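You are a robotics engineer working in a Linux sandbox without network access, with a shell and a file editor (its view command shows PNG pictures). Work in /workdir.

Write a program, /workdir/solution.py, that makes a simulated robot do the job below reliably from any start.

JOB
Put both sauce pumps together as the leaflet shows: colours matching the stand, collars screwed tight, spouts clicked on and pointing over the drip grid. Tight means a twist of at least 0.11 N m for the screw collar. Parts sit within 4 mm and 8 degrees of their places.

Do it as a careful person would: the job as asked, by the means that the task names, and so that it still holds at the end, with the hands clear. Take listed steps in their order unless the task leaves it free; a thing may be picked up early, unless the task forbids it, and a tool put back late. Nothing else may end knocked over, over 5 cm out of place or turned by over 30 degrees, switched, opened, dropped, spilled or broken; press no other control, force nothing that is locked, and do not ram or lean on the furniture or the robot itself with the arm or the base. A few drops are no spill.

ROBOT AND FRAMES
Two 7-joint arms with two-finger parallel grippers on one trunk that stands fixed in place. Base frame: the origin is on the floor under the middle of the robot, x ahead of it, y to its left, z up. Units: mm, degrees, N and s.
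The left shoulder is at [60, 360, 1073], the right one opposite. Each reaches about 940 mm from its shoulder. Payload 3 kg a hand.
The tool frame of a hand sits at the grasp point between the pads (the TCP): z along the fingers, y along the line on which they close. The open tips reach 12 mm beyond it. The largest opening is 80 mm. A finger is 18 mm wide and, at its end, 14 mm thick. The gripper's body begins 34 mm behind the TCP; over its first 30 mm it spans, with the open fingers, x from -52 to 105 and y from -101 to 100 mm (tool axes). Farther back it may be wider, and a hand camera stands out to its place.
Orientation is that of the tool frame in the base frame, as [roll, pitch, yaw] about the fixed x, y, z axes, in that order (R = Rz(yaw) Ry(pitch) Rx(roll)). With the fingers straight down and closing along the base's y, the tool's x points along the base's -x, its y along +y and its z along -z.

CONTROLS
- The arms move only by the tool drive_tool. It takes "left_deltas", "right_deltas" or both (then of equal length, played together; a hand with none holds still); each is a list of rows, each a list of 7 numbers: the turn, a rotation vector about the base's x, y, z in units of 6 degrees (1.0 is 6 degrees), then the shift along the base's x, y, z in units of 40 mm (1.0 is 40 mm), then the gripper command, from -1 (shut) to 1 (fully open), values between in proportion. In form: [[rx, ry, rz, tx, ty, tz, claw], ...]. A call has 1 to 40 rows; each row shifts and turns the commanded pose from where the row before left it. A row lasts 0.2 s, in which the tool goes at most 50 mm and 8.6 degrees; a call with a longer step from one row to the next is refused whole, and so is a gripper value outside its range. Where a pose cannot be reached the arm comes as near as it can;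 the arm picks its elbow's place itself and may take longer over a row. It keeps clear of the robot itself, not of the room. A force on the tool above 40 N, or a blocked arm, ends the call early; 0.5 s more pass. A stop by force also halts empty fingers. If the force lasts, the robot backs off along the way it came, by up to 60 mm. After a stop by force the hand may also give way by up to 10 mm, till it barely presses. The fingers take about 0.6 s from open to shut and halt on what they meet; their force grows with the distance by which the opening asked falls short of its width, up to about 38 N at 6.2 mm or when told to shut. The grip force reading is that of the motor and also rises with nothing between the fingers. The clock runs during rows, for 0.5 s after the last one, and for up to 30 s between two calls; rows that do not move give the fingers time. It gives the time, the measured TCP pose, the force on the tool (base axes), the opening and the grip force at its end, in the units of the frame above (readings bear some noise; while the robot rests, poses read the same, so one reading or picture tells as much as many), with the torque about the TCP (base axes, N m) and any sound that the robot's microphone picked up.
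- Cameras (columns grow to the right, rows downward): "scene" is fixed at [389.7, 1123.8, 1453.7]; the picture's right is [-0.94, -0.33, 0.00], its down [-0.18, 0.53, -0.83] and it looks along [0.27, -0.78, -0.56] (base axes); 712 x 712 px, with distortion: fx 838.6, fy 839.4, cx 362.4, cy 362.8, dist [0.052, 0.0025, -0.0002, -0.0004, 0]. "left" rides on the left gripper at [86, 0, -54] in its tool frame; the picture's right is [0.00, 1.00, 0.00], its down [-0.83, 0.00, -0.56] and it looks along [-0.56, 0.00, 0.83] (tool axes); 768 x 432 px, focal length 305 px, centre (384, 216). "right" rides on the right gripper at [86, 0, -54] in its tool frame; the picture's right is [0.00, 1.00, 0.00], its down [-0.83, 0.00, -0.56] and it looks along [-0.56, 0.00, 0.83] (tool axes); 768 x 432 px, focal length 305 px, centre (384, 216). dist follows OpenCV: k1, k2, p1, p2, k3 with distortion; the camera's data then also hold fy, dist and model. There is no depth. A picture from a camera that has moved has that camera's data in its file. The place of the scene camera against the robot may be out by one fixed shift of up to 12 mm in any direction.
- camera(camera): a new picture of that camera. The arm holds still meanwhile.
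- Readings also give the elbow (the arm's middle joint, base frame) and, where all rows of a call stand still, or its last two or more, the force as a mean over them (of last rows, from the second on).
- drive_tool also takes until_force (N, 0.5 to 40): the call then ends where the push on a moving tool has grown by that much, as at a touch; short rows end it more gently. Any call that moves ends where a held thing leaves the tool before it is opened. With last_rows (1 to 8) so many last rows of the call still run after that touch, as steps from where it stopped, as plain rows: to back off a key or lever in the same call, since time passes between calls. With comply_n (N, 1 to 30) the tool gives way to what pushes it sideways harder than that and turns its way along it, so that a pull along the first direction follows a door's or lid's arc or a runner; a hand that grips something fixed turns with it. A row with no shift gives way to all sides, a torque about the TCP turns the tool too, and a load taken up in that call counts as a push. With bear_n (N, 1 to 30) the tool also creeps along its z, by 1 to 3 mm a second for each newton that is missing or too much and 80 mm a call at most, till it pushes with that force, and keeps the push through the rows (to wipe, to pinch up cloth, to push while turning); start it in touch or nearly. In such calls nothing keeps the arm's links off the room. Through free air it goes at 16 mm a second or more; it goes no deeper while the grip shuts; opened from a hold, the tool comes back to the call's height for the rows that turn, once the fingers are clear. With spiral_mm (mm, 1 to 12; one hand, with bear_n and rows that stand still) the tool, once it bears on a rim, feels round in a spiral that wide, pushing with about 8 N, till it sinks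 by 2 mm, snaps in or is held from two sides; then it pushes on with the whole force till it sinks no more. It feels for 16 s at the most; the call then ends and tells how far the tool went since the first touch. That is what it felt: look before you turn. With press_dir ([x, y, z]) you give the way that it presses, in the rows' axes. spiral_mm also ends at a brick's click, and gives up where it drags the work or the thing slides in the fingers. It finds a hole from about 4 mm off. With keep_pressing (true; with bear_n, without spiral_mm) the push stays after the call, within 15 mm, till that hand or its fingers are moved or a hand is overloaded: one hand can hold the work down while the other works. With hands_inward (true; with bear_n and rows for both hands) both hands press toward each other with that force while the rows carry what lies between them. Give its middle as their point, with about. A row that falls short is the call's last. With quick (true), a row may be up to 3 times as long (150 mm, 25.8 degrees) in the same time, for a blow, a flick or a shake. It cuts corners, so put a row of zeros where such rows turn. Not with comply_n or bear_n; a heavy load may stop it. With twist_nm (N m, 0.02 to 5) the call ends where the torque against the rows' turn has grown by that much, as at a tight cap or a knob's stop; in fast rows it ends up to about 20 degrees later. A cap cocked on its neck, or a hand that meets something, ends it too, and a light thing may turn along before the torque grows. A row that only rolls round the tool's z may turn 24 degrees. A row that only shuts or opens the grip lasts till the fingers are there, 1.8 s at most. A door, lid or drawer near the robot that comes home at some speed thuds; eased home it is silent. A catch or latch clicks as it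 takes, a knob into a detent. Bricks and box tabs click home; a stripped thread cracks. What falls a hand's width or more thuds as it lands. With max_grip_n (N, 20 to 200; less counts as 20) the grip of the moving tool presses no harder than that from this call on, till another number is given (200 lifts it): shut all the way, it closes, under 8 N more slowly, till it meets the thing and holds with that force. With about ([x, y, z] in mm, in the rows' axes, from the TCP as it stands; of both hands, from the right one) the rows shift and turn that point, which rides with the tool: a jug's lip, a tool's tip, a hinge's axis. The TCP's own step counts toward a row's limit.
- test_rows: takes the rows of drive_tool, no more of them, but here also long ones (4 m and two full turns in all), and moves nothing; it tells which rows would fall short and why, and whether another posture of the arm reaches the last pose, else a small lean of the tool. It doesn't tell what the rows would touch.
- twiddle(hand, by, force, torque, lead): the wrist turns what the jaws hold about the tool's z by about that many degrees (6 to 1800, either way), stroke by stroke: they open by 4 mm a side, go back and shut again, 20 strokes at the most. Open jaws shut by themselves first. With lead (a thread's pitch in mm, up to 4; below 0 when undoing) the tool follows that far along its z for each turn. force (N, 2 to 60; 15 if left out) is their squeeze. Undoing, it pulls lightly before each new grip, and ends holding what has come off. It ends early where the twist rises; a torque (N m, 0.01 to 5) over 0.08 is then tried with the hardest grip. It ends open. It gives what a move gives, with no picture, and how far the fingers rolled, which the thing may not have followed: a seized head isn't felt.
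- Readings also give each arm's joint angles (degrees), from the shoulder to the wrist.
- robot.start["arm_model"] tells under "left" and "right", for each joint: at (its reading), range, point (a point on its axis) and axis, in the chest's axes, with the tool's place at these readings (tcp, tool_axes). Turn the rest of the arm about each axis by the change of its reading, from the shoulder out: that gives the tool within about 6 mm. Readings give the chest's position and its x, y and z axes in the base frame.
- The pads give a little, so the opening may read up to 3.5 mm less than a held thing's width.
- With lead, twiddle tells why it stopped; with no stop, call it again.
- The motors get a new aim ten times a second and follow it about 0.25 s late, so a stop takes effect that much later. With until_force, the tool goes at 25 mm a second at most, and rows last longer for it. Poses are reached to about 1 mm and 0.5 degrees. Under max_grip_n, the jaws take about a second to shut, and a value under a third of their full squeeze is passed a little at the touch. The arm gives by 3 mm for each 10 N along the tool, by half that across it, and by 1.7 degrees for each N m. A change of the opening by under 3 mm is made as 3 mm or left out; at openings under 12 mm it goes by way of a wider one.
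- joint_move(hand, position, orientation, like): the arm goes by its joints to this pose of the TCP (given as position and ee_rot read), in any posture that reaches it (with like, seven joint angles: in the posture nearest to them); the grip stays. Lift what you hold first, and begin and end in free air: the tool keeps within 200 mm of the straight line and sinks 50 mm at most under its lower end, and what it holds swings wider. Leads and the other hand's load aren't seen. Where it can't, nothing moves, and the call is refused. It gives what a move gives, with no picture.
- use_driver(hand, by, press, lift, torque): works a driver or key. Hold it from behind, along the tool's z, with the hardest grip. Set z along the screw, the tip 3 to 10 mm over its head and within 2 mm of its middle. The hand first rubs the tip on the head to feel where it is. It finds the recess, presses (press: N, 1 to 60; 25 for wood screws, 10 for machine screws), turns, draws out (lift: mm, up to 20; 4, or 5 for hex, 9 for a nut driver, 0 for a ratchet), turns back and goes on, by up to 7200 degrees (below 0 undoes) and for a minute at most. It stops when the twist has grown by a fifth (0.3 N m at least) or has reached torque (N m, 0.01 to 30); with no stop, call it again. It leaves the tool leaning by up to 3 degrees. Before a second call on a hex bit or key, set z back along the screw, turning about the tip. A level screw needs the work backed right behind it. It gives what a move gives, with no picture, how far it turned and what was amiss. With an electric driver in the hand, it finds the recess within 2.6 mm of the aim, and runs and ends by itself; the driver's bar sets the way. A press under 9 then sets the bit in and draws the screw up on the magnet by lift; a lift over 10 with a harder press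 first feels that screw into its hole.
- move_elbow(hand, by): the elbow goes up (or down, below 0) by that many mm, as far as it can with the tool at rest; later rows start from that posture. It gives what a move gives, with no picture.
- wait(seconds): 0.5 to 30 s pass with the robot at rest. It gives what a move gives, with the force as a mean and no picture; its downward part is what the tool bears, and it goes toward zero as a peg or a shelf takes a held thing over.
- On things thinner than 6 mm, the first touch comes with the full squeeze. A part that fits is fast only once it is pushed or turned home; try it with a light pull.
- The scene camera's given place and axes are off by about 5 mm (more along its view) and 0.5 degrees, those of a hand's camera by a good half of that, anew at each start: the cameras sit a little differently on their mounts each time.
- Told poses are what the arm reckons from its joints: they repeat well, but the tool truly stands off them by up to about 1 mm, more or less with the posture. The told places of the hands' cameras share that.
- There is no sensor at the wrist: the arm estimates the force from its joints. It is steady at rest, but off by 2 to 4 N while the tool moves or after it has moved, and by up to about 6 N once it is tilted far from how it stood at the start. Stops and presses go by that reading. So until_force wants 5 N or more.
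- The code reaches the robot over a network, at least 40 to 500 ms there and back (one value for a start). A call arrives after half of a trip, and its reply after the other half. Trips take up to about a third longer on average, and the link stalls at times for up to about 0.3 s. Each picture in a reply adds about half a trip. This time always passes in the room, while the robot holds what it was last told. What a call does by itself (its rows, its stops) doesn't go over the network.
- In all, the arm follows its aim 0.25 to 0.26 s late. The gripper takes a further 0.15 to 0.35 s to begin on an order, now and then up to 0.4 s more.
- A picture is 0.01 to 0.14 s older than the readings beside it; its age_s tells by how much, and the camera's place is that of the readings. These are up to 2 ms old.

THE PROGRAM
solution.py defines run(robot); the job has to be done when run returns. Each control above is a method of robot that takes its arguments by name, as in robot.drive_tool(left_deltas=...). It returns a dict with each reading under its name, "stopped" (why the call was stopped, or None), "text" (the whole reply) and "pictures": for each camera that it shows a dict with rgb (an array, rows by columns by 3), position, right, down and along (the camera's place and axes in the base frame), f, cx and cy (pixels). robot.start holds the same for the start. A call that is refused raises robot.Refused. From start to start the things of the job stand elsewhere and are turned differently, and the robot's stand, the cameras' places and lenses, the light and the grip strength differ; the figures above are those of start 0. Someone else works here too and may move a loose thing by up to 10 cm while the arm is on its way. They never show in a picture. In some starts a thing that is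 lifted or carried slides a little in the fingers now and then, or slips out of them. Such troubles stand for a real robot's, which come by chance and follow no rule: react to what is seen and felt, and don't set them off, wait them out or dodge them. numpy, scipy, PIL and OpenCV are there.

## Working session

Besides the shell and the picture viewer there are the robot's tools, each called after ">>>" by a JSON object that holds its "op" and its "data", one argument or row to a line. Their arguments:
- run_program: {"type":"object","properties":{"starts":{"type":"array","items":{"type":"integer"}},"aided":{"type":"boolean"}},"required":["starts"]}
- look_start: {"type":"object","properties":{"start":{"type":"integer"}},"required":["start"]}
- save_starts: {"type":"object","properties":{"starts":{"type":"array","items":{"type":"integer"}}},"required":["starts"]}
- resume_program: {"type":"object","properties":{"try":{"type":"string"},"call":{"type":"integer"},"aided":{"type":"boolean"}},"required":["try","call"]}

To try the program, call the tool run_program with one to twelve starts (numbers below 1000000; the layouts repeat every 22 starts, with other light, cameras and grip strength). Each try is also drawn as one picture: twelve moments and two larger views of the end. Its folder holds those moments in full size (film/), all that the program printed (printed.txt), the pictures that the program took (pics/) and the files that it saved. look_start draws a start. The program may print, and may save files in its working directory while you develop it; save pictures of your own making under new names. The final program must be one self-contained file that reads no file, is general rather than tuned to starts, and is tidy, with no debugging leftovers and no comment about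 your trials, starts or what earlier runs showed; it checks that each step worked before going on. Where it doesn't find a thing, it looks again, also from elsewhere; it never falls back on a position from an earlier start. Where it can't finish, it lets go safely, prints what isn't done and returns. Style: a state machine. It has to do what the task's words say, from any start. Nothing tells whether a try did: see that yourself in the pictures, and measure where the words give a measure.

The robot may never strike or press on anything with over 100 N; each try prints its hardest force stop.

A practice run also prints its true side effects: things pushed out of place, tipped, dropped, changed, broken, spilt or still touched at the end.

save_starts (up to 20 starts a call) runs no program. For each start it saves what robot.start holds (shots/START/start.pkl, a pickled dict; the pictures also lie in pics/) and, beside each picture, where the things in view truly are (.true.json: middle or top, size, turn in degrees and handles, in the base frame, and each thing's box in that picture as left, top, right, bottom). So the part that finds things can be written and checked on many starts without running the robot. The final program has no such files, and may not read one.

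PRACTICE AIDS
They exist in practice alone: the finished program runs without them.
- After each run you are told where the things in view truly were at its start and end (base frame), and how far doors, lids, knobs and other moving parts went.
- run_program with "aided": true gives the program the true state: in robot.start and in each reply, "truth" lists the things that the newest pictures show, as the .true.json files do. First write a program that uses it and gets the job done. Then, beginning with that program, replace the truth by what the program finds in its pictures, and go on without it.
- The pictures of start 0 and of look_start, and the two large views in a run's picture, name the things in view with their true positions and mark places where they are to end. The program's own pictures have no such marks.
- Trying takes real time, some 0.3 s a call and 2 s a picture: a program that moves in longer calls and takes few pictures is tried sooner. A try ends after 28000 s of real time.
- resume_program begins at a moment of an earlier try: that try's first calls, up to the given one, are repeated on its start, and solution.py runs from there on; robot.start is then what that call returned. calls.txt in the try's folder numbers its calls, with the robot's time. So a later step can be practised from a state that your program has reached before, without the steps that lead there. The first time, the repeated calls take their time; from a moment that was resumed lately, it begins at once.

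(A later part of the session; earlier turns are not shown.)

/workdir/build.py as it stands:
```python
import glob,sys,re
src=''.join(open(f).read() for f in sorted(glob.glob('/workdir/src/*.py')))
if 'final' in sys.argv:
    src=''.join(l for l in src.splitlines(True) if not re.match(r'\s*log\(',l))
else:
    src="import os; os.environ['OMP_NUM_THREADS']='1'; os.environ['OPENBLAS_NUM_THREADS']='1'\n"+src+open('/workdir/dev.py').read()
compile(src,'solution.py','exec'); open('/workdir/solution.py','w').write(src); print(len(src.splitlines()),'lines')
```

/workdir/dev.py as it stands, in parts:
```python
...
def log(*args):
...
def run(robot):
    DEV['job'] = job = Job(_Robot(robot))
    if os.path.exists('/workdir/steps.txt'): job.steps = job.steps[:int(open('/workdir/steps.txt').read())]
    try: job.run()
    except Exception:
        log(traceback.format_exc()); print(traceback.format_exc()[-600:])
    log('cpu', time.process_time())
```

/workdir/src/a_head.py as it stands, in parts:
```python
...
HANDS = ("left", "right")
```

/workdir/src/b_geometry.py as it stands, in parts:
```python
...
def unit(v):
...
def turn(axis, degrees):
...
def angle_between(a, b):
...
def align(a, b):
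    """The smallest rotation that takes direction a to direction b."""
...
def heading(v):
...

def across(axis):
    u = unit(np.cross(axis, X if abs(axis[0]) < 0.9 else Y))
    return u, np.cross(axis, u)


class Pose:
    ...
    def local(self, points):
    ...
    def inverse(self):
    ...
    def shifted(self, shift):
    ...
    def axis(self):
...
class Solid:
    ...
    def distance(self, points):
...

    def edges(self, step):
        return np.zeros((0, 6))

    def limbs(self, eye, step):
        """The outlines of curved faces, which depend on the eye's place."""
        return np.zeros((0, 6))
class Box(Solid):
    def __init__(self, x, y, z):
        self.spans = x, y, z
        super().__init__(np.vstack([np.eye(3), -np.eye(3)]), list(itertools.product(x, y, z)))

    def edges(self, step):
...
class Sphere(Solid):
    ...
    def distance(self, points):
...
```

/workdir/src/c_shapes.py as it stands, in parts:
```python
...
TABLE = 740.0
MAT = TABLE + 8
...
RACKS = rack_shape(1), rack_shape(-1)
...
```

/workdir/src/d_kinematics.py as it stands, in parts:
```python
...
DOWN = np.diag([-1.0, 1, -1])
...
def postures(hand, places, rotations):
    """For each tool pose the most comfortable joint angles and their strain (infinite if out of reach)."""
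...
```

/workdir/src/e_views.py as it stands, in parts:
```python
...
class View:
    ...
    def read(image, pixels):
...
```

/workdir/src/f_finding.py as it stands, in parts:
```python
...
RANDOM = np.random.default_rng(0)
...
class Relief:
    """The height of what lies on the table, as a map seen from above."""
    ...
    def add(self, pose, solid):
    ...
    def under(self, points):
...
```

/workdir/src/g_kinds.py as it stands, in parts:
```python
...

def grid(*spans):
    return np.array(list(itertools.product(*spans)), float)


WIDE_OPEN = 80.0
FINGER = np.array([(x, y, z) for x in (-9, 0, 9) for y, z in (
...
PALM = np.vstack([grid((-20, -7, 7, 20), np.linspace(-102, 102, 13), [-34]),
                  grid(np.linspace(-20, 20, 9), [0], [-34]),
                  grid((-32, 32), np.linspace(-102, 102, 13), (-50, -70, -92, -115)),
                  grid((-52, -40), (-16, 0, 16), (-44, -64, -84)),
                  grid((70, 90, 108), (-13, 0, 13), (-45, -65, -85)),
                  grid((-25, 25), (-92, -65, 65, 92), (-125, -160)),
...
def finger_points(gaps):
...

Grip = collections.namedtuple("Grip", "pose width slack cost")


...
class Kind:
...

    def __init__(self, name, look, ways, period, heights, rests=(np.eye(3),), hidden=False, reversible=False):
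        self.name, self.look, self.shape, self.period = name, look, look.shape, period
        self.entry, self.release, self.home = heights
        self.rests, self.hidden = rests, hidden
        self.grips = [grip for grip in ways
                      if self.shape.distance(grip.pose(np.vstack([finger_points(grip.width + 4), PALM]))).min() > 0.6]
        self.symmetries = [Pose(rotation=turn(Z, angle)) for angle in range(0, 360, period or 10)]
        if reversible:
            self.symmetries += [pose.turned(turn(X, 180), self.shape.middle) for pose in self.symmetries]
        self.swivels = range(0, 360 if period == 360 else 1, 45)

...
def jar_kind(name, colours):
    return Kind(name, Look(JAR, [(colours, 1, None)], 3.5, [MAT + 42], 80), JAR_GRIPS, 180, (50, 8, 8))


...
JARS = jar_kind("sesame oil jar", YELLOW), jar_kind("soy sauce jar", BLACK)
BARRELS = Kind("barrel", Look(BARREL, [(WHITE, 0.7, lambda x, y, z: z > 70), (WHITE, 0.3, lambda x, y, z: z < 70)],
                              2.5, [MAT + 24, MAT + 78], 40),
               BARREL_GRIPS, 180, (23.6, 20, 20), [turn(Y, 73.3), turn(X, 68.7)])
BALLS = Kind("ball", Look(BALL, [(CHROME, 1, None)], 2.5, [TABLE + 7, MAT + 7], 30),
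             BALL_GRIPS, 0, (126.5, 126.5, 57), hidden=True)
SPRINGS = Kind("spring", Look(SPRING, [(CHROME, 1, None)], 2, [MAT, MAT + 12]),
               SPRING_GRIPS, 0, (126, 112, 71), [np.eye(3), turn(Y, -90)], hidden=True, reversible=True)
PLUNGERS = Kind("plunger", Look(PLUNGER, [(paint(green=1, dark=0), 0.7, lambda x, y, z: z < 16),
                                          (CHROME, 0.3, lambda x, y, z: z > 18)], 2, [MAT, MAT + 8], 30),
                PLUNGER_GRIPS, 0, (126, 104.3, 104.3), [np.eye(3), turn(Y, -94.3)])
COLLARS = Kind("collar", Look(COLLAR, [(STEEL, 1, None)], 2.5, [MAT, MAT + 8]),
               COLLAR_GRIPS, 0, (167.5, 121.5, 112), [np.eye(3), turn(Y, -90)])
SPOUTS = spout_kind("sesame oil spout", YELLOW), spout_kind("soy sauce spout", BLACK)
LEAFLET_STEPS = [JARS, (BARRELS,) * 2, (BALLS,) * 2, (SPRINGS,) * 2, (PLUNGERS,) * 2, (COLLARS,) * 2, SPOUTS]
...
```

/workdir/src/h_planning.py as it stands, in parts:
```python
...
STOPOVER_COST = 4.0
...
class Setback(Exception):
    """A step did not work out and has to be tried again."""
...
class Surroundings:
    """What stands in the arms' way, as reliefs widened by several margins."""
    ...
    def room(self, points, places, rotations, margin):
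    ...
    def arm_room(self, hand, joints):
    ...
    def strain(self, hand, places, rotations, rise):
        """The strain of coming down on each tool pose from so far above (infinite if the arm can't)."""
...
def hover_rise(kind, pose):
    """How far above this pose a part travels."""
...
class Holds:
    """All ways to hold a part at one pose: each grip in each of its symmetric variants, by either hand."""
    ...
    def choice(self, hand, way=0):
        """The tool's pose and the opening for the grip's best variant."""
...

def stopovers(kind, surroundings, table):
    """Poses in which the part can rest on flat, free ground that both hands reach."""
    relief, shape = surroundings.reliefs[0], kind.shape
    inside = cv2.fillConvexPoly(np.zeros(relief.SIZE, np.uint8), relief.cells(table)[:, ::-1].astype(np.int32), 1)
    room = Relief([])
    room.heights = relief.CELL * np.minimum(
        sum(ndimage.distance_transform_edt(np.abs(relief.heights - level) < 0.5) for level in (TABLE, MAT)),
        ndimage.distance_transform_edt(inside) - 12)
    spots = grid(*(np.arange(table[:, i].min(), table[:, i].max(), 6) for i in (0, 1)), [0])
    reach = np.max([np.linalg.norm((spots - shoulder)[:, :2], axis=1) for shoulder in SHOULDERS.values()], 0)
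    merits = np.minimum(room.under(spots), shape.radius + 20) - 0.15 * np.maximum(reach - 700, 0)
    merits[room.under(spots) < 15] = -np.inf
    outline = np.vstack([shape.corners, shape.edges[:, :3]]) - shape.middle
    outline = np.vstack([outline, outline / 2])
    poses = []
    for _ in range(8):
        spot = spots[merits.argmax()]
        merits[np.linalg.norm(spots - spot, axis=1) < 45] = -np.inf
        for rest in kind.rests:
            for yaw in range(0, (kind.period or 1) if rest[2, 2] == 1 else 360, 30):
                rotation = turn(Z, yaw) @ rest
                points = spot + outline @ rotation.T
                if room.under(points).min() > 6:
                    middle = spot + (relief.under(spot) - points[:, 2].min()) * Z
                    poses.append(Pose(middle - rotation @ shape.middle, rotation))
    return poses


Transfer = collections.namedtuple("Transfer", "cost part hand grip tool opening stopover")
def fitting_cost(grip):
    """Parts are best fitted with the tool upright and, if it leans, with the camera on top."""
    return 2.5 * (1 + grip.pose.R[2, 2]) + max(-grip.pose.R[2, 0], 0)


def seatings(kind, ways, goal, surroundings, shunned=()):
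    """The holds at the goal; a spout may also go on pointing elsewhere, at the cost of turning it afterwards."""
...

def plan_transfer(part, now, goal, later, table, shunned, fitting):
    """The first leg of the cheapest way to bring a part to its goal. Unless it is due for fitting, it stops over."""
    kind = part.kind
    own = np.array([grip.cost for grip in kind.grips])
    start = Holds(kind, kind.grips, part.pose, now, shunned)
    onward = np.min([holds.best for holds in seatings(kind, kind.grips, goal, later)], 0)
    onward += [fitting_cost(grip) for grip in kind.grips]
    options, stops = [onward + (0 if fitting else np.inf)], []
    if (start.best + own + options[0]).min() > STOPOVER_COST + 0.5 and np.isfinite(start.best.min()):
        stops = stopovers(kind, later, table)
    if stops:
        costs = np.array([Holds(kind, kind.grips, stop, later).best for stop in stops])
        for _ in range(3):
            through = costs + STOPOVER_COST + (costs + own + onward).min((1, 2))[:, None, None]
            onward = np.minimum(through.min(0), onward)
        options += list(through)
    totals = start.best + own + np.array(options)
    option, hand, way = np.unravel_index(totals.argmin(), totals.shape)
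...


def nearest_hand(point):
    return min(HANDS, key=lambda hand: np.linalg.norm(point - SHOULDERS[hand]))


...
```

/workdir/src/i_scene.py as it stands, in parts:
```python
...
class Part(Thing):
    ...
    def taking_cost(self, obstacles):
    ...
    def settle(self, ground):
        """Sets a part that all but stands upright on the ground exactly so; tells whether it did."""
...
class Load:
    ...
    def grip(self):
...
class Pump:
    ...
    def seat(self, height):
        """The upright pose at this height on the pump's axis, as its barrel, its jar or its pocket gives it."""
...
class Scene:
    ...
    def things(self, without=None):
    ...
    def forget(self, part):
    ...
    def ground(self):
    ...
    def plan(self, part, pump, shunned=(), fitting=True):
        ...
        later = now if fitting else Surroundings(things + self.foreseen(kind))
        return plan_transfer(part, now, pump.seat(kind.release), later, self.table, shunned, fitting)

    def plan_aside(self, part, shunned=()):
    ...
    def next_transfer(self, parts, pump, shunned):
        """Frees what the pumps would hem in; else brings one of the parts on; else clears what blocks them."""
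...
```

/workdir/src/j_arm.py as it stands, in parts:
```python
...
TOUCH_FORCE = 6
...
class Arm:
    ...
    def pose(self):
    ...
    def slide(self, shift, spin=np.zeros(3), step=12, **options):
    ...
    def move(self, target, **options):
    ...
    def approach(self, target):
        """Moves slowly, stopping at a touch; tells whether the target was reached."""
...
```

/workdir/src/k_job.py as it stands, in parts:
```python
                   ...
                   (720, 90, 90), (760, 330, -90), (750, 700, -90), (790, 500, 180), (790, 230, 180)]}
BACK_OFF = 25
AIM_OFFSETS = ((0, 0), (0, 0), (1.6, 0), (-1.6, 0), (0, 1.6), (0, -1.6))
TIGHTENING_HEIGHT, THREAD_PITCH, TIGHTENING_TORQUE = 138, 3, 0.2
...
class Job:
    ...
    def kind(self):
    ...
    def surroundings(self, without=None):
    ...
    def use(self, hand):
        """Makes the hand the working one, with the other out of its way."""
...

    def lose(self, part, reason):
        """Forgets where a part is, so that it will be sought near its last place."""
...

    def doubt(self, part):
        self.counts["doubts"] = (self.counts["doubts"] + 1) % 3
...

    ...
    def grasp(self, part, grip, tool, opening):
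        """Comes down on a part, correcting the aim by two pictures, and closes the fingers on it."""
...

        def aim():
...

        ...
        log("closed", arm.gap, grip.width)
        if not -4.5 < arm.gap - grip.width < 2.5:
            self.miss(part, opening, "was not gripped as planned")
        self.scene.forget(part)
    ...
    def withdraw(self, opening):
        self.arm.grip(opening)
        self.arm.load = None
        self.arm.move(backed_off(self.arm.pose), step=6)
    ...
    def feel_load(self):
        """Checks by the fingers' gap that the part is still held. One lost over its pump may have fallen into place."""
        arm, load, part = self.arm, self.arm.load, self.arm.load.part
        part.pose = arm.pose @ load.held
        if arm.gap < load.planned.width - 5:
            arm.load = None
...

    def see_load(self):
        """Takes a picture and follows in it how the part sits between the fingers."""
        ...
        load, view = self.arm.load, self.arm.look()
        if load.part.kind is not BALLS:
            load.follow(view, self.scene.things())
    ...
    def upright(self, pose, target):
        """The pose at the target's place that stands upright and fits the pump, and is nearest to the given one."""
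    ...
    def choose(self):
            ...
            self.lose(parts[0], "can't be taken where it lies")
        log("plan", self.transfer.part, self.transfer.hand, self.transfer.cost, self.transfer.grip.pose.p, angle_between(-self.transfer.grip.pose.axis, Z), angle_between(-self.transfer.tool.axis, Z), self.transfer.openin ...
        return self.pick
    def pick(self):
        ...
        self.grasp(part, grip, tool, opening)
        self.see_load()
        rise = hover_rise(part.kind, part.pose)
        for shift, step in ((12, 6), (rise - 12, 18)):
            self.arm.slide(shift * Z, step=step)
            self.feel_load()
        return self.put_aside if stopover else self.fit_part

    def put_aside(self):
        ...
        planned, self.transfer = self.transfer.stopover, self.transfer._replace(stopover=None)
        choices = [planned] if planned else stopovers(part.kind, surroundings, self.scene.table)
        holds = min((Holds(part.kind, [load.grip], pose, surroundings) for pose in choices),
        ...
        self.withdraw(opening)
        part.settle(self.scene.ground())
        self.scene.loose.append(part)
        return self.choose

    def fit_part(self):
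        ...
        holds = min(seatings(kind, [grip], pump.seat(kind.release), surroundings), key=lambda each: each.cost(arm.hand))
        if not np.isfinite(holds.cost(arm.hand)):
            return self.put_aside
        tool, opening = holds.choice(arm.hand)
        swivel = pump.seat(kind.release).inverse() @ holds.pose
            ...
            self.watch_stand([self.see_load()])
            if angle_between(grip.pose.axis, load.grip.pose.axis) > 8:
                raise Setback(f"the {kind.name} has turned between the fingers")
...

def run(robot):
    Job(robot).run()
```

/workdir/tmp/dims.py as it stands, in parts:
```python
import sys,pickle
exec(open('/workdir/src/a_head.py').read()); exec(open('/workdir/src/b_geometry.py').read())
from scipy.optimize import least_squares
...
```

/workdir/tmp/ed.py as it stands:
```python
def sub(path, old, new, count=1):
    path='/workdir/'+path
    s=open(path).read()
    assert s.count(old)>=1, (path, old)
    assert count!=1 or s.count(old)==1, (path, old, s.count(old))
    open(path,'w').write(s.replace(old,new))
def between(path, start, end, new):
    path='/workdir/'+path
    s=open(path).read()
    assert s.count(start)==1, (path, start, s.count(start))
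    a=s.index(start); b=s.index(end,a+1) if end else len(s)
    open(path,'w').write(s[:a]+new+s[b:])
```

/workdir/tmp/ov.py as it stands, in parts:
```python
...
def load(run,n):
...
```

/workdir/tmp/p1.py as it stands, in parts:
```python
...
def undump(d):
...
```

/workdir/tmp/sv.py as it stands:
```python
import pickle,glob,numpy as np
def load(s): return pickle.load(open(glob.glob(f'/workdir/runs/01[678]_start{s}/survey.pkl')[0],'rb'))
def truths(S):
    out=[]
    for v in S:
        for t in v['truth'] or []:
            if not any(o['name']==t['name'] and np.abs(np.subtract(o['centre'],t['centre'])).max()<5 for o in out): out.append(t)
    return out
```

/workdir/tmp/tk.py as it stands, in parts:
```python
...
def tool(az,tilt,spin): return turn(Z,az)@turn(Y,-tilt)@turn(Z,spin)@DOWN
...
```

```bash
cd /workdir && cat > tmp/c5.py <<'EOF'
# coverage of natural rest poses
exec(open('/workdir/tmp/p1.py').read().split("if __name__")[0])
def up(t,h): return align(turn(Z,h)@turn(Y,t)@Z+1e-6*X,Z)
RESTS={'jar':[(0,0),(90,0),(90,90),(180,0)],'barrel':[(73.3,0),(68.7,90),(129.8,0),(140.8,90),(180,0)],'spout':[(0,0),(180,0),(90,9),(90,171)],'collar':[(0,0),(90,0),(180,0)],'plunger':[(94.2,0),(0,0)],'spring':[(90,0),(0,0)],'ball':[(0,0)]}
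KD=dict(jar=JARS[0],barrel=BARRELS,spout=SPOUTS[0],collar=COLLARS,plunger=PLUNGERS,spring=SPRINGS,ball=BALLS)
def lean(R): return round(angle_between(-R[:,2],Z))
def case(a):
    name,rest,seed=a; kind=KD[name]; rng=np.random.default_rng(seed)
    sc=undump(pickle.load(open(f'/workdir/tmp/scene{seed%22}.pkl','rb')))
    for step in LEAFLET_STEPS[:kind.step]:
        for k,pump in zip(step,sc.pumps):
            c=[p for p in sc.loose if p.kind is k]
            if c: sc.loose.remove(c[0]); c[0].pose=pump.seat(k.home); pump.parts[k]=c[0]
    part=[p for p in sc.loose if p.kind is kind][0]; pump=sc.pumps[0]; rel=Relief(sc.things(part)); home=part.middle
    for _ in range(3000):
        R=turn(Z,rng.uniform(0,360))@up(*rest); s=rng.uniform(0,1); xy=(home*s+(1-s)*pump.seat(0).p)+rng.normal(0,50,3); xy[2]=0
        pts=xy+(np.vstack([kind.shape.corners,kind.shape.edges[:,:3]])-kind.shape.middle)@R.T; h=rel.under(pts)
        if np.ptp(h)<.1 and h.max()<749 and xy[0]>620: break
    part.pose=Pose(xy+(h.max()-pts[:,2].min())*Z-R@kind.shape.middle,R); first=part.middle; msg=''; t0=time.time()
    for leg in range(6):
        tr=sc.next_transfer([part],pump,[]) if kind not in JARS else sc.plan(part,pump)
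        if tr is None or not np.isfinite(tr.cost): msg+='FAIL'; break
        if tr.part is not part: msg+='['+tr.part.kind.name[-3:]+']'
        msg+=f"{tr.hand[0]}{lean(tr.tool.R)}"
        if tr.stopover is None: break
        msg+=f">T{angle_between(tr.stopover.axis,Z):.0f},"; tr.part.pose=tr.stopover
    else: msg+='LOOP'
    return name,rest,seed,first,msg,time.time()-t0
if __name__=='__main__':
    from multiprocessing import Pool
    names=[a for a in sys.argv[1:] if not a.isdigit()] or RESTS; n=int(([a for a in sys.argv[1:] if a.isdigit()]+[10])[0])
    with Pool(2) as p:
        for name in names:
            for rest in RESTS[name]:
                R=p.map(case,[(name,rest,s) for s in range(n)],1)
                bad=[r for r in R if 'FAIL' in r[4] or 'LOOP' in r[4]]
                print(name,rest,f'{len(bad)}/{n} bad',[(r[2],r[3][:2].round().tolist(),r[4]) for r in bad[:3]],'ok:',[r[4] for r in R if r not in bad][:4] if False else [r[4] for r in R if 'FAIL' not in r[4] and 'LOOP' not in r[4]][:4],f'{max(r[5] for r in R):.0f}s',flush=True)
EOF
timeout 570 python tmp/c5.py 10
```

```text
jar (0, 0) 1/10 bad [(6, [976.0, 525.0], 'FAIL')] ok: ['l20', 'l30', 'l0', 'l30'] 0s
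jar (90, 0) 5/10 bad [(0, [861.0, 571.0], 'FAIL'), (4, [837.0, 530.0], 'FAIL'), (5, [817.0, 470.0], 'FAIL')] ok: ['l30', 'l22', 'l45', 'l15'] 1s
jar (90, 90) 5/10 bad [(1, [909.0, 576.0], 'FAIL'), (3, [873.0, 625.0], 'FAIL'), (5, [850.0, 471.0], 'FAIL')] ok: ['l60', 'l53', 'l60', 'l38'] 0s
jar (180, 0) 10/10 bad [(0, [861.0, 571.0], 'FAIL'), (1, [909.0, 576.0], 'FAIL'), (2, [816.0, 306.0], 'FAIL')] ok: [] 0s
barrel (73.3, 0) 2/10 bad [(5, [892.0, 56.0], 'FAIL'), (9, [833.0, 102.0], 'FAIL')] ok: ['l17>T73,r28', 'l17>T73,l58', 'l29>T73,l58', 'l10>T73,l58'] 3s
barrel (68.7, 90) 4/10 bad [(3, [894.0, 153.0], 'FAIL'), (5, [841.0, 52.0], 'FAIL'), (8, [859.0, 64.0], 'FAIL')] ok: ['l20', 'l25', 'l21>T69,r54', 'l41'] 3s
barrel (129.8, 0) 5/10 bad [(1, [873.0, 307.0], 'FAIL'), (2, [881.0, 99.0], 'FAIL'), (5, [845.0, 84.0], 'FAIL')] ok: ['r13>T73,r58', 'l30>T73,l28', 'l25>T73,r30', 'l33>T73,r28'] 3s
barrel (140.8, 90) 4/10 bad [(1, [873.0, 307.0], 'FAIL'), (2, [881.0, 99.0], 'FAIL'), (8, [859.0, 64.0], 'FAIL')] ok: ['l21>T69,r39', 'l44>T69,l39', 'r36>T69,l39', 'l44>T69,r39'] 3s
barrel (180, 0) 4/10 bad [(1, [873.0, 307.0], 'FAIL'), (2, [881.0, 99.0], 'FAIL'), (3, [894.0, 153.0], 'FAIL')] ok: ['l60>T73,r58', 'r75>T69,l39', 'l90>T73,r28', 'r75>T73,r28'] 3s
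spout (0, 0) 1/10 bad [(7, [707.0, 199.0], 'FAIL')] ok: ['l0', 'l10', 'l20', 'l0'] 0s
spout (180, 0) 9/10 bad [(0, [702.0, 530.0], 'FAIL'), (1, [796.0, 345.0], 'FAIL'), (2, [864.0, 513.0], 'FAIL')] ok: ['l60>T90,r50'] 3s
spout (90, 9) 1/10 bad [(2, [864.0, 513.0], 'FAIL')] ok: ['l50', 'l30', 'l30', 'l45'] 4s
spout (90, 171) 2/10 bad [(2, [864.0, 513.0], 'FAIL'), (7, [723.0, 290.0], 'FAIL')] ok: ['l45', 'l30>T90,l50', 'l30', 'l30>T90,r50'] 3s
collar (0, 0) 2/10 bad [(7, [848.0, 105.0], 'FAIL'), (8, [816.0, 48.0], 'FAIL')] ok: ['l0', 'l0', 'l0', 'l15'] 0s
collar (90, 0) 4/10 bad [(3, [786.0, 162.0], 'FAIL'), (5, [661.0, 101.0], 'FAIL'), (8, [816.0, 48.0], 'FAIL')] ok: ['r45', 'l30', 'r30', 'r30>T90,l30'] 2s
collar (180, 0) 4/10 bad [(3, [786.0, 162.0], 'FAIL'), (7, [848.0, 105.0], 'FAIL'), (8, [816.0, 48.0], 'FAIL')] ok: ['r30>T90,r45', 'l30>T90,l30', 'r30>T90,r45', 'r30>T90,r45'] 2s
plunger (94.2, 0) 6/10 bad [(2, [675.0, 372.0], 'FAIL'), (3, [771.0, 136.0], 'FAIL'), (4, [819.0, 97.0], 'FAIL')] ok: ['l26>T94,r49', 'l4>T94,l49', 'r34>T94,r49', 'l11>T94,r49'] 2s
plunger (0, 0) 0/10 bad [] ok: ['l20', 'l0', 'l30', 'l0'] 0s
spring (90, 0) 1/10 bad [(3, [812.0, 163.0], 'FAIL')] ok: ['r30', 'l0', 'l15', 'l30'] 2s
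spring (0, 0) 1/10 bad [(2, [718.0, 253.0], 'FAIL')] ok: ['r30', 'l0', 'l20', 'l0'] 0s
ball (0, 0) 1/10 bad [(3, [739.0, 321.0], 'FAIL')] ok: ['l0', 'l20', 'r12', 'l20'] 1s
```

```bash
cd /workdir && for r in 18 2 8 9 5; do grep -A9 "slipped out" runs/020_start$r/log.txt | grep "found\|slipped" | cut -c1-150 | sed -e "s/^/$r: /" -e 's/  */ /g'; done; grep -h "SLID" runs/020*/log.txt | wc -l; for r in runs/020_start*; do echo -n "${r:14}:$(grep -c ' closed ' $r/log.txt)/$(grep -c SLID $r/log.txt) "; done; echo; sed -n '/^19[3-5] /p' runs/020_start5/calls.txt; sed -n '/^5[3-5] /p' runs/020_start2/calls.txt; sed -n '/^11[4-6] /p' runs/020_start9/calls.txt;  sed -n '/^38[2-4] /p' runs/020_start8/calls.txt
```

```text
18: 554 #304 SETBACK the plunger slipped out of the fingers
18: 573 #313 found plunger@[816.7 364.2 756.2] T94.1 err[0.7 1.2 1.2] T95 0.77 0.61
2: 132 #55 SETBACK the sesame oil jar slipped out of the fingers
2: 143 #60 found sesame oil jar@[902. 655.5 793.4] T0.5 err[-0. 0.5 0.4] T0 0.78 0.58
8: 623 #384 SETBACK the spring slipped out of the fingers
9: 239 #116 SETBACK the barrel slipped out of the fingers
9: 253 #125 found barrel@[811.9 407.6 793. ] T0.0 err[-0.1 0.6 0. ] T0 0.79 0.39
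9: 1223 #592 SETBACK the sesame oil spout slipped out of the fingers
9: 1243 #601 found sesame oil spout@[795.4 553.5 765.2] T171.6 err[0.4 0.5 1.2] T172 0.81 0.60
5: 350 #195 SETBACK the barrel slipped out of the fingers
13
1:14/0 10:13/4 18:17/1 2:17/0 3:16/1 4:14/3 5:6/0 6:17/0 7:16/0 8:19/1 9:16/3 
193 346.5 s camera
194 347.8 s drive_tool
195 349.9 s drive_tool
53 128.5 s camera
54 130.1 s drive_tool
55 132.1 s drive_tool
114 235.6 s camera
115 237.2 s drive_tool
116 238.8 s drive_tool
382 620.4 s camera
383 621.7 s drive_tool
384 623.0 s drive_tool
```

```bash
cd /workdir && python - <<'EOF'
exec(open('tmp/ed.py').read())
f='src/b_geometry.py'
sub(f,'''    def edges(self, step):
        return np.zeros((0, 6))

    def limbs(self, eye, step):
        """The outlines''','''    def cores(self):
        """Points inside across which the fingers may close."""
        return self.corners.mean(0)[None]

    def edges(self, step):
        return np.zeros((0, 6))

    def limbs(self, eye, step):
        """The outlines''')
sub(f,'''list(itertools.product(x, y, z)))
''','''grid(x, y, z))

    def cores(self):
        return grid(*({min(low + 11, (low + high) / 2), (low + high) / 2, max(high - 11, (low + high) / 2)}
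                      for low, high in self.spans))
''')
sub(f,'''    def edges(self, step):
        return np.vstack([np.zeros((0, 6))]''','''    def cores(self):
        return np.linspace(*self.ends, 5)[1:4]

    def edges(self, step):
        return np.vstack([np.zeros((0, 6))]''')
sub(f,'''def across(axis):''','''def grid(*spans):
    return np.array(list(itertools.product(*spans)), float)


def across(axis):''')
f='src/g_kinds.py'
sub(f,'''def grid(*spans):
    return np.array(list(itertools.product(*spans)), float)


WIDE_OPEN''','''WIDE_OPEN''')
sub(f,'''Grip = collections.namedtuple("Grip", "pose width slack cost")
''','''Grip = collections.namedtuple("Grip", "pose width slack cost rough", defaults=[False])


def clear_of(shape, grip):
    return shape.distance(grip.pose(np.vstack([finger_points(grip.width + 4), PALM]))).min() > 0.6


def rough_grips(shape, pose):
    """Ways to close the fingers on a part as it lies, even askew. They serve only to bring it to a stopover."""
    filling = grid(*np.linspace(shape.corners.min(0), shape.corners.max(0), 24).T)
    filling = filling[shape.distance(filling) < 0.5]
    filling, found = np.vstack([RANDOM.permutation(filling)[:3000], shape.edges[:, :3]]), []
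    for yaw, tilt in grid(range(0, 360, 15), (-20, -10, 0, 15, 30, 45)):
        rotation = pose.R.T @ turn(Z, yaw) @ turn(Y, tilt) @ DOWN
        for core in np.vstack([solid.cores() for solid in shape.outlined]):
            x, y, z = ((filling - core) @ rotation).T
            between, ahead = y[(np.abs(x) < 10) & (z < 11)], y[(np.abs(x) < 4) & (np.abs(z) < 4)]
            if len(ahead) and np.ptp(between) < WIDE_OPEN - 7:
                place = core + rotation @ (0, (between.min() + between.max()) / 2, -2)
                cost = 1 + np.ptp(between) / 8 - np.ptp(ahead) / 8 + np.linalg.norm(core - filling.mean(0)) / 30
                found.append(Grip(Pose(place, rotation), np.ptp(between), 6.5, cost, True))
    return [grip for grip in found if clear_of(shape, grip)]
''')
sub(f,'''        self.grips = [grip for grip in ways
                      if self.shape.distance(grip.pose(np.vstack([finger_points(grip.width + 4), PALM]))).min() > 0.6]
''','''        self.grips = [grip for grip in ways if clear_of(self.shape, grip)]
''')
sub(f,'''JAR_GRIPS, 180, (50, 8, 8))''','''JAR_GRIPS, 180, (50, 8, 8),
                [np.eye(3), turn(X, 90), turn(Y, 90)])''')
sub(f,"heights, rests=(np.eye(3),), hidden","heights, rests, hidden")
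sub(f,"(126.5, 126.5, 57), hidden=True","(126.5, 126.5, 57), [np.eye(3)], hidden=True")
f='src/h_planning.py'
sub(f,'''def stopovers(kind, surroundings, table):
    """Poses in which the part can rest on flat, free ground that both hands reach."""
    relief, shape = surroundings.reliefs[0], kind.shape
''','''def stopovers(part, surroundings, table):
    """Poses in which the part can rest on flat, free ground that both hands reach. A standing jar stays so."""
    relief, shape, kind = surroundings.reliefs[0], part.shape, part.kind
    rests = kind.rests[:1] if kind in JARS and part.pose.axis[2] > 0.5 else kind.rests
''')
sub(f,"for rest in kind.rests:","for rest in rests:")
sub(f,'''    return 2.5 * (1 + grip.pose.R[2, 2])''','''    return np.inf if grip.rough else 2.5 * (1 + grip.pose.R[2, 2])''')
between(f,'''def plan_transfer''','''def nearest_hand''','''def best_rough_grips(part, surroundings, shunned, count=60):
    """The rough grips that are easiest to make; each comes with others of the same lean."""
    ways = rough_grips(part.shape, part.pose)
    if not ways:
        return []
    costs = Holds(part.kind, ways, part.pose, surroundings, shunned).best.min(0) + [way.cost for way in ways]
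    leans, chosen = np.array([way.pose.axis for way in ways]), []
    while len(chosen) < count and np.isfinite(costs.min()):
        best = costs.argmin()
        chosen.append(ways[best])
        costs += leans @ leans[best] > 0.98
        costs[best] = np.inf
    return chosen


def plan_transfer(part, ways, now, goal, later, table, shunned, fitting):
    """The first leg of the cheapest way to bring a part to its goal. Unless it is due for fitting, it stops over."""
    kind = part.kind
    own = np.array([grip.cost for grip in ways])
    start = Holds(kind, ways, part.pose, now, shunned)
    onward = np.min([holds.best for holds in seatings(kind, ways, goal, later)], 0)
    onward += [fitting_cost(grip) for grip in ways]
    options, stops = [onward + (0 if fitting else np.inf)], []
    if (start.best + own + options[0]).min() > STOPOVER_COST + 0.5 and np.isfinite(start.best.min()):
        stops = stopovers(part, later, table)
    if stops:
        costs = np.array([Holds(kind, ways, stop, later).best for stop in stops])
        for _ in range(3):
            through = costs + STOPOVER_COST + (costs + own + onward).min((1, 2))[:, None, None]
            onward = np.minimum(through.min(0), onward)
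        options += list(through)
    totals = start.best + own + np.array(options)
    option, hand, way = np.unravel_index(totals.argmin(), totals.shape)
    return Transfer(totals.min(), part, HANDS[hand], ways[way], *start.choice(HANDS[hand], way),
                    ([None] + stops)[option])


''')
sub(f,"easiest to make; each comes with others of the same lean.","easiest to make, from as many sides as may be.")
f='src/i_scene.py'
sub(f,'''        return plan_transfer(part, now, pump.seat(kind.release), later, self.table, shunned, fitting)
''','''        setting = now, pump.seat(kind.release), later, self.table, shunned, fitting
        plan = plan_transfer(part, kind.grips, *setting)
        if np.isfinite(plan.cost):
            return plan
        return plan_transfer(part, kind.grips + best_rough_grips(part, now, shunned), *setting)
''')
sub('src/k_job.py','stopovers(part.kind,','stopovers(part,')
sub('tmp/c5.py',"'spout':[(0,0),(180,0)","'spout':[(0,0),(171.6,90)")
sub('tmp/c5.py',"""msg+=f"{tr.hand[0]}{lean(tr.tool.R)}\"""","""msg+=f"{tr.hand[0]}{lean(tr.tool.R)}"+'~'*tr.grip.rough""")
EOF
timeout 575 python tmp/c5.py 10 spout jar plunger collar
```

```text
spout (0, 0) 1/10 bad [(7, [707.0, 199.0], 'FAIL')] ok: ['l0', 'l10', 'l20', 'l0'] 1s
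spout (171.6, 90) 4/10 bad [(1, [796.0, 345.0], 'FAIL'), (2, [864.0, 513.0], 'FAIL'), (3, [709.0, 529.0], 'FAIL')] ok: ['l59>T90,r50', 'l59>T90,r50', 'l59>T90,r30', 'l59>T90,r50'] 4s
spout (90, 9) 0/10 bad [] ok: ['l50', 'l30', 'l30~>T90,r50', 'l30'] 5s
spout (90, 171) 0/10 bad [] ok: ['l45', 'l30>T90,l50', 'l30~>T90,r50', 'l30'] 4s
jar (0, 0) 1/10 bad [(6, [976.0, 525.0], 'FAIL')] ok: ['l20', 'l30', 'l0', 'l30'] 1s
jar (90, 0) 0/10 bad [] ok: ['l20~>T90,r45', 'l30', 'l22', 'l45'] 3s
jar (90, 90) 0/10 bad [] ok: ['l60', 'l20~>T90,l60', 'l53', 'l45~>T0,l0'] 3s
jar (180, 0) 1/10 bad [(6, [976.0, 525.0], 'FAIL')] ok: ['l45~>T90,r45', 'l45~>T90,l30', 'l45~>T90,r60', 'l45~>T90,l60'] 3s
plunger (94.2, 0) 0/10 bad [] ok: ['l26>T94,r49', 'l4>T94,l49', 'l10~>T94,r49', 'l4~>T94,l49'] 7s
plunger (0, 0) 0/10 bad [] ok: ['l20', 'l0', 'l30', 'l0'] 0s
collar (0, 0) 2/10 bad [(7, [848.0, 105.0], 'FAIL'), (8, [816.0, 48.0], 'FAIL')] ok: ['l0', 'l0', 'l0', 'l15'] 1s
collar (90, 0) 0/10 bad [] ok: ['r45', 'l30', 'r30', 'l20~>T90,l30'] 10s
collar (180, 0) 4/10 bad [(3, [786.0, 162.0], 'FAIL'), (7, [848.0, 105.0], 'FAIL'), (8, [816.0, 48.0], 'FAIL')] ok: ['r30>T90,r45', 'l30>T90,l30', 'r30>T90,r45', 'r30>T90,r45'] 5s
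```

```bash
cd /workdir && python - <<'EOF'
s=open('tmp/c5.py').read()
s=s.replace("        if tr is None or not np.isfinite(tr.cost): msg+='FAIL'; break\n","""        if tr is None or not np.isfinite(tr.cost):
            su=Surroundings(sc.things(part)); rg=best_rough_grips(part,su,[]); near=min((t.shape.distance(t.pose.local(part.pose(part.shape.corners))).min(),getattr(getattr(t,'kind',0),'name','stand' if t is sc.stand else 'leaf')) for t in sc.things(part) if t.shape not in RACKS)
            msg+=f'FAIL take{part.taking_cost(sc.things(part)):.0f} rough{len(rg)} stops{len(stopovers(part,su,sc.table))} near{near[0]:.0f}{near[1][-6:]} at{sc.stand.pose.local(part.middle)}'; break
""").replace("bad[:3]","bad[:5]").replace("[:4],f'{max","[:0],f'{max")
open('tmp/c5.py','w').write(s)
EOF
timeout 575 python tmp/c5.py 12 spout collar barrel spring ball
```

```text
spout (0, 0) 1/12 bad [(7, [707.0, 199.0], 'FAIL takeinf rough1 stops240 near0stand at[ 33.3 -43.6  17. ]')] ok: [] 1s
spout (171.6, 90) 4/12 bad [(1, [796.0, 345.0], 'FAIL takeinf rough60 stops235 near22stand at[-130.8   80.5   13. ]'), (2, [864.0, 513.0], 'FAIL takeinf rough21 stops240 near149stand at[ 232.2 -242.2   21. ]'), (3, [709.0, 529.0], 'FAIL takeinf rough60 stops276 near128lunger at[  92.9 -247.4   21. ]'), (8, [762.0, 271.0], 'FAIL take3 rough60 stops249 near9stand at[ -55.5 -104.2   13. ]')] ok: [] 4s
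spout (90, 9) 0/12 bad [] ok: [] 4s
spout (90, 171) 0/12 bad [] ok: [] 4s
collar (0, 0) 2/12 bad [(7, [848.0, 105.0], 'FAIL takeinf rough0 stops104 near0stand at[-113.7   40.1    9.3]'), (8, [816.0, 48.0], 'FAIL takeinf rough0 stops104 near37stand at[-51.1 125.2   9.3]')] ok: [] 2s
collar (90, 0) 0/12 bad [] ok: [] 10s
collar (180, 0) 6/12 bad [(3, [786.0, 162.0], 'FAIL takeinf rough48 stops104 near13stand at[-44.  101.1   9.3]'), (7, [848.0, 105.0], 'FAIL takeinf rough0 stops104 near0stand at[-113.7   40.1    9.3]'), (8, [816.0, 48.0], 'FAIL takeinf rough0 stops104 near37stand at[-51.1 125.2   9.3]'), (9, [691.0, 89.0], 'FAIL take0 rough60 stops104 near33stand at[ 20.5 121.6   9.3]'), (10, [737.0, 342.0], 'FAIL take0 rough60 stops104 near34stand at[-37.7 121.9   9.3]')] ok: [] 6s
barrel (73.3, 0) 0/12 bad [] ok: [] 3s
barrel (68.7, 90) 1/12 bad [(5, [841.0, 52.0], 'FAIL takeinf rough0 stops128 near19stand at[-139.1   39.3   23.4]')] ok: [] 4s
barrel (129.8, 0) 3/12 bad [(5, [845.0, 84.0], 'FAIL take3 rough31 stops128 near2stand at[-124.2   10.4   43.9]'), (8, [859.0, 64.0], 'FAIL takeinf rough32 stops132 near24stand at[-96.3 120.9  43.9]'), (9, [833.0, 102.0], 'FAIL take2 rough60 stops132 near7stand at[-119.2   91.8   43.9]')] ok: [] 6s
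barrel (140.8, 90) 5/12 bad [(2, [881.0, 99.0], 'FAIL takeinf rough60 stops172 near72stand at[-173.4 -160.8   49.3]'), (8, [859.0, 64.0], 'FAIL takeinf rough60 stops132 near9stand at[-96.3 120.9  49.3]'), (9, [775.0, 78.0], 'FAIL take2 rough60 stops132 near11stand at[-64.5 123.   49.3]'), (10, [821.0, 558.0], 'FAIL take0 rough60 stops157 near26lunger at[ 20.4 345.9  57.3]'), (11, [865.0, -129.0], 'FAIL takeinf rough60 stops137 near104spring at[ -6.4 346.   57.3]')] ok: [] 7s
barrel (180, 0) 3/12 bad [(1, [873.0, 307.0], 'FAIL take2 rough60 stops152 near57stand at[-91.4 157.4  53. ]'), (3, [894.0, 153.0], 'FAIL take2 rough60 stops153 near16stand at[-151.3   93.1   53. ]'), (4, [873.0, 103.0], 'FAIL take2 rough60 stops127 near50stand at[-159.5   99.7   53. ]')] ok: [] 8s
spring (90, 0) 1/12 bad [(3, [812.0, 163.0], 'FAIL takeinf rough0 stops104 near10stand at[-69.   96.3   7.6]')] ok: [] 2s
spring (0, 0) 1/12 bad [(2, [718.0, 253.0], 'FAIL takeinf rough0 stops104 near0stand at[ 14.6 -39.   23. ]')] ok: [] 2s
ball (0, 0) 2/12 bad [(3, [739.0, 321.0], 'FAIL takeinf rough0 stops8 near-0stand at[ 28.9 -47.6  13. ]'), (11, [812.0, 260.0], 'FAIL takeinf rough0 stops8 near-0stand at[-74.9 -40.4  13. ]')] ok: [] 1s
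```

```bash
cd /workdir && python - <<'EOF'
exec(open('tmp/ed.py').read())
f='src/h_planning.py'
between(f,'''def best_rough_grips''','''def plan_transfer''','''def best_rough_grips(part, surroundings, shunned):
    """For each lean and turn of the tool, the rough grip that is easiest to make."""
    ways = rough_grips(part.shape, part.pose)
    costs = np.minimum(Holds(part.kind, ways, part.pose, surroundings, shunned).best.min(0), 20)
    ranked = [ways[i] for i in np.argsort(-costs - [way.cost for way in ways])]
    return list({way.pose.R.tobytes(): way for way in ranked}.values())


''')
sub(f,'''def stopovers(part, surroundings, table):
    """Poses in which the part can rest on flat, free ground that both hands reach. A standing jar stays so."""
    relief, shape, kind = surroundings.reliefs[0], part.shape, part.kind
    rests = kind.rests[:1] if kind in JARS and part.pose.axis[2] > 0.5 else kind.rests
''','''def stopovers(part, surroundings, table, rough):
    """Poses in which the part can rest on flat, free ground that both hands reach. A standing jar stays so."""
    relief, shape, kind = surroundings.reliefs[0], part.shape, part.kind
    rests = kind.rests[:1] if kind in JARS and part.pose.axis[2] > 0.5 else kind.rests
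    if rough and part.pose.axis[2] < -0.2:
        rests = rests + [part.pose.R]
''')
sub(f,"stopovers(part, later, table)","stopovers(part, later, table, ways[-1].rough)")
sub('src/k_job.py','stopovers(part, surroundings, self.scene.table)','stopovers(part, surroundings, self.scene.table, True)')
sub('tmp/c5.py','stopovers(part,su,sc.table)','stopovers(part,su,sc.table,True)')
s=open('tmp/c5.py').read()
s=s.replace("first=part.middle;","first=part.middle; globals().update(SC=sc,PART=part);")
open('tmp/c5.py','w').write(s)
EOF
cat > tmp/c6.py <<'EOF'
exec(open('/workdir/tmp/c5.py').read().split("if __name__")[0])
print(case(('collar',(0,0),8))[3:])
part=PART; sc=SC; su=Surroundings(sc.things(part)); print(sc.stand.pose.p,heading(sc.stand.pose.R[:,0]),[(t.kind.name,t.middle) for t in sc.loose if np.linalg.norm(t.middle-part.middle)<130],sc.leaflets[0].pose.p)
ways=rough_grips(part.shape,part.pose); P=np.array([part.pose(w.pose.p) for w in ways]); R=np.array([part.pose.R@w.pose.R for w in ways]); W=np.array([w.width for w in ways])
lf=.6-su.room(finger_points(W+7),P,R,2); rm=2-su.room(PALM,P,R,6)
for i in np.argsort(np.maximum(lf,rm))[:6]:
    print(round(angle_between(-R[i][:,2],Z)),round(heading(R[i][:,0])),lf[i].round(1),rm[i].round(1),[(su.strain(h,P[i:i+1]+5*Z,R[i:i+1],120),su.arm_room(h,postures(h,P[i:i+1],R[i:i+1])[0])) for h in HANDS])
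EOF
python tmp/c6.py
```

```text
Traceback (most recent call last):
  File "/workdir/tmp/c6.py", line 1, in <module>
    exec(open('/workdir/tmp/c5.py').read().split("if __name__")[0])
    ~~~~^^^^^^^^^^^^^^^^^^^^^^^^^^^^^^^^^^^^^^^^^^^^^^^^^^^^^^^^^^^
  File "<string>", line 2
    exec(open('/workdir/tmp/p1.py').read().split("
                                                 ^
SyntaxError: unterminated string literal (detected at line 2)
```

```bash
cd /workdir && sed -i '1s/.*/exec(open("\/workdir\/tmp\/c5.py").read().split("\\nif __name__")[0])/' tmp/c6.py && python tmp/c6.py
```

```text
(array([816. ,  48.3, 749.4]), 'FAIL takeinf rough144 stops104 near37stand at[-51.1 125.2   9.3]', 2.476126194000244)
[735.  156.5 740. ] -165.35301169105082 [('soy sauce spout', array([701.9,  -5.3, 755.6])), ('collar', array([816. ,  48.3, 749.4]))] [1116.6  141.5  740. ]
0 -90 -3.0 -8.0 [(array([inf]), array([819.4])), (array([inf]), array([819.4]))]
0 -45 -3.0 -8.0 [(array([inf]), array([819.4])), (array([inf]), array([819.4]))]
0 -60 -3.0 -8.0 [(array([inf]), array([819.4])), (array([inf]), array([819.4]))]
0 -75 -3.0 -8.0 [(array([inf]), array([819.4])), (array([inf]), array([819.4]))]
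10 -75 -1.6 -31.6 [(array([inf]), array([819.4])), (array([inf]), array([819.4]))]
10 -90 -1.6 -31.6 [(array([inf]), array([819.4])), (array([inf]), array([819.4]))]
```

```bash
cd /workdir && timeout 578 python tmp/c5.py 12 spout barrel
```

```text
spout (0, 0) 1/12 bad [(7, [707.0, 199.0], 'FAIL takeinf rough130 stops240 near0stand at[ 33.3 -43.6  17. ]')] ok: [] 1s
spout (171.6, 90) 0/12 bad [] ok: [] 9s
spout (90, 9) 0/12 bad [] ok: [] 5s
spout (90, 171) 0/12 bad [] ok: [] 4s
barrel (73.3, 0) 0/12 bad [] ok: [] 4s
barrel (68.7, 90) 1/12 bad [(5, [841.0, 52.0], 'FAIL takeinf rough137 stops128 near19stand at[-139.1   39.3   23.4]')] ok: [] 5s
barrel (129.8, 0) 0/12 bad [] ok: [] 11s
barrel (140.8, 90) 0/12 bad [] ok: [] 11s
barrel (180, 0) 0/12 bad [] ok: [] 15s
```

```bash
cd /workdir && python - <<'EOF'
exec(open('tmp/ed.py').read())
f='src/k_job.py'
between(f,'''    def lose(self, part, reason):''','''    def doubt''','''    def lose(self, part, reason, *places):
        """Forgets where a part is, so that it will be sought near the places and its last one."""
        self.scene.forget(part)
        self.hints[part.kind] = [*places, part.middle]
        raise Setback(f"the {part.kind.name} {reason}")

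''')
sub(f,'''        if not -4.5 < arm.gap - grip.width < 2.5:
''','''        if arm.gap < EMPTY_GAP or not (grip.rough or -4.5 < arm.gap - grip.width < 2.5):
''')
sub(f,"BACK_OFF = 25\n","BACK_OFF, EMPTY_GAP = 25, 3\n")
sub(f,"        self.arm.grip(opening)\n        self.arm.load = None","        self.arm.grip(max(opening, self.arm.gap + 6))\n        self.arm.load = None")
between(f,'''        part.pose = arm.pose @ load.held
        if arm.gap''','''    def see_load''','''        last, part.pose = part.middle, arm.pose @ load.held
        if abs(arm.gap - load.planned.width) > 5:
            load.planned = load.planned._replace(rough=True)
        if arm.gap < EMPTY_GAP:
            arm.load = None
            if part.kind is self.kind and np.linalg.norm((last - self.pump.seat(0).p)[:2]) < 20:
                part.pose = self.upright(part.pose, self.pump.seat(part.kind.release))
                self.pump.parts[part.kind] = part
                raise Setback(f"the {part.kind.name} slipped out of the fingers over its pump")
            legs = round(np.linalg.norm((part.middle - last)[:2]) / 200)
            self.lose(part, "slipped out of the fingers", *np.linspace(last, part.middle, legs + 1)[:-1])

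''')
sub(f,"if load.part.kind is not BALLS:","if not (load.planned.rough or load.part.kind is BALLS):")
sub(f,'''        self.see_load()
        arm.move(rest.shifted(30 * Z) @ load.held.inverse())
        self.see_load()
        if arm.approach(rest.shifted(6 * Z) @ load.held.inverse()):
            self.feel_load()
            arm.slide(-14 * Z, step=3, until_force=TOUCH_FORCE)
''','''        for height in (30, 6):
            self.see_load()
            if not arm.approach(rest.shifted(height * Z) @ load.held.inverse()):
                break
        else:
            arm.slide(-14 * Z, step=3, until_force=TOUCH_FORCE)
''')
sub(f,'''        part.settle(self.scene.ground())
        self.scene.loose.append(part)
''','''        if load.planned.rough:
            self.hints[part.kind] = [part.middle]
        else:
            part.settle(self.scene.ground())
            self.scene.loose.append(part)
''')
sub(f,'''        if not np.isfinite(holds.cost(arm.hand)):
            return self.put_aside
''','''        if grip.rough or not np.isfinite(holds.cost(arm.hand)):
            return self.put_aside
''')
sub(f,'''            if angle_between(grip.pose.axis, load.grip.pose.axis) > 8:''','''            if load.grip.rough or angle_between(grip.pose.axis, load.grip.pose.axis) > 8:''')
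f='src/h_planning.py'
sub(f,'''    room = Relief([])
    room.heights = relief.CELL * np.minimum(
        sum(ndimage.distance_transform_edt(np.abs(relief.heights - level) < 0.5) for level in (TABLE, MAT)),
        ndimage.distance_transform_edt(inside) - 12)
''','''    room, inland = Relief([]), Relief([])
    inland.heights = relief.CELL * ndimage.distance_transform_edt(inside)
    room.heights = np.minimum(inland.heights - 24, relief.CELL * sum(
        ndimage.distance_transform_edt(np.abs(relief.heights - level) < 0.5) for level in (TABLE, MAT)))
''')
sub(f,'''    merits = np.minimum(room.under(spots), shape.radius + 20) - 0.15 * np.maximum(reach - 700, 0)
''','''    merits = (np.minimum(room.under(spots), shape.radius + 20) - 0.15 * np.maximum(reach - 700, 0)
              - 0.3 * np.maximum(130 - inland.under(spots), 0))
''')
sub('dev.py','''def run(robot):
''','''def _dropping(job, chance):
    rng, done, pick = np.random.default_rng(int(job.arm.robot.start['left_position'][0] * 10 + job.arm.robot.start['right_position'][1] * 77) % 99991), set(), Job.pick
    def dropping_pick(self):
        _, part, hand, grip, tool, opening, stopover = self.transfer
        key = len(self.steps)
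        if key in done or rng.random() > chance * (0.3 if part.kind in (BALLS, *JARS) else 1): done.add(key); return pick(self)
        done.add(key); self.use(hand); self.grasp(part, grip, tool, opening); arm = self.arm; rise = hover_rise(part.kind, part.pose)
        arm.slide(12 * Z, step=6); self.feel_load()
        if rng.random() < 0.6:
            arm.slide(rng.uniform(0, rise - 40) * Z, step=18); v = 14 * Z
        else:
            arm.slide((rise + 50) * Z, step=18); self.feel_load(); d = (self.pump.seat(0).p - part.middle) * (1, 1, 0); arm.slide(d * rng.uniform(0, 0.6), step=30); v = 10 * unit(d)
        arm.opening = min(grip.width + 25, 80); arm.slide(4 * v, step=np.linalg.norm(v) + .1); arm.slide(60 * Z, step=20); arm.grip(0); log('DROPPED', arm.pose.p); self.feel_load()
        raise Setback('not dropped')
    Job.pick = dropping_pick

def run(robot):
''')
sub('dev.py','''    try: job.run()''','''    if os.path.exists('/workdir/drops.txt'): _dropping(job, float(open('/workdir/drops.txt').read()))
    try: job.run()''')
sub('src/k_job.py','self.transfer.opening, self','self.transfer.grip.rough and "ROUGH", self.transfer.opening, self')
EOF
python build.py; (python tmp/p2.py 0 1 2 3 4 5 6 7 8 9 10 > tmp/o1.txt 2>&1 & python tmp/p2.py 11 12 13 14 15 16 17 18 19 20 21 > tmp/o2.txt 2>&1; wait); cat tmp/o1.txt tmp/o2.txt
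```

```text
2219 lines
0  14 7s 
1 bar:R60>60 spo:L22>20 14 8s 
2 bar:L31>32(9),L58>15 15 10s 
3 jar:R39>45,L0>0 bar:L17>17,L58>15 bar:L22>60 16 18s 
4 spo:L26t>10 14 6s 
5 jar:L55>68 bar:L19>19,L43>30 bar:R32>32,L58>15 plu:R13>11,L49>45 16 16s 
6 jar:R26>20,L0>0 bar:L15>10,L28>45 bar:L47t>47t(15),L2>75 17 18s 
7 bar:R17>17,L28>45 bar:L10>10,L28>45 16 13s 
8 bar:R21>19,R58>15 spo:L25t>10 15 11s 
9 bar:R47>47(8),R43>30 15 10s 
10 *bal:L12t>12 jar:R30t>30,L0>0 spr:R0>0,L0>0 17 10s 
11 plu:L44>41(8),R49>45 15 11s 
12  14 6s 
13 bar:L32>32,R28>45 15 11s 
14  14 6s 
15 jar:R20>20,L0>0 bar:L2>2,L58>15 spo:L30>60 16 12s 
16 *bar:L17>17 jar:L66>75 jar:R10>10,L0>0 bar:L6>2,L43>30 17 12s 
17 jar:L47>52 bar:L16>16,L58>15 bal:FAIL 14 10s 
  ball [798.  48. 747.] axis [0.0, 0.0, 1.0] free [0 0]
    l at[6.0, 0.0, 14.0] t6 lean6 cam-0.1 lift1.7 palm46 slack3 arm38 st1.5,0.4 jump15
    l at[6.0, 0.0, 14.0] t5 lean5 cam-0.1 lift-0.0 palm49 slack3 arm38 st2.1,0.7 jump15
18 bar:L38>45 bar:R18>17(8),L58>15 15 9s 
19 bar:L33>45 14 5s 
20 jar:R10>10,L0>0 15 7s 
21 jar:R30>30,L0>0 bar:R28>32(8),L43>30 16 11s 
```

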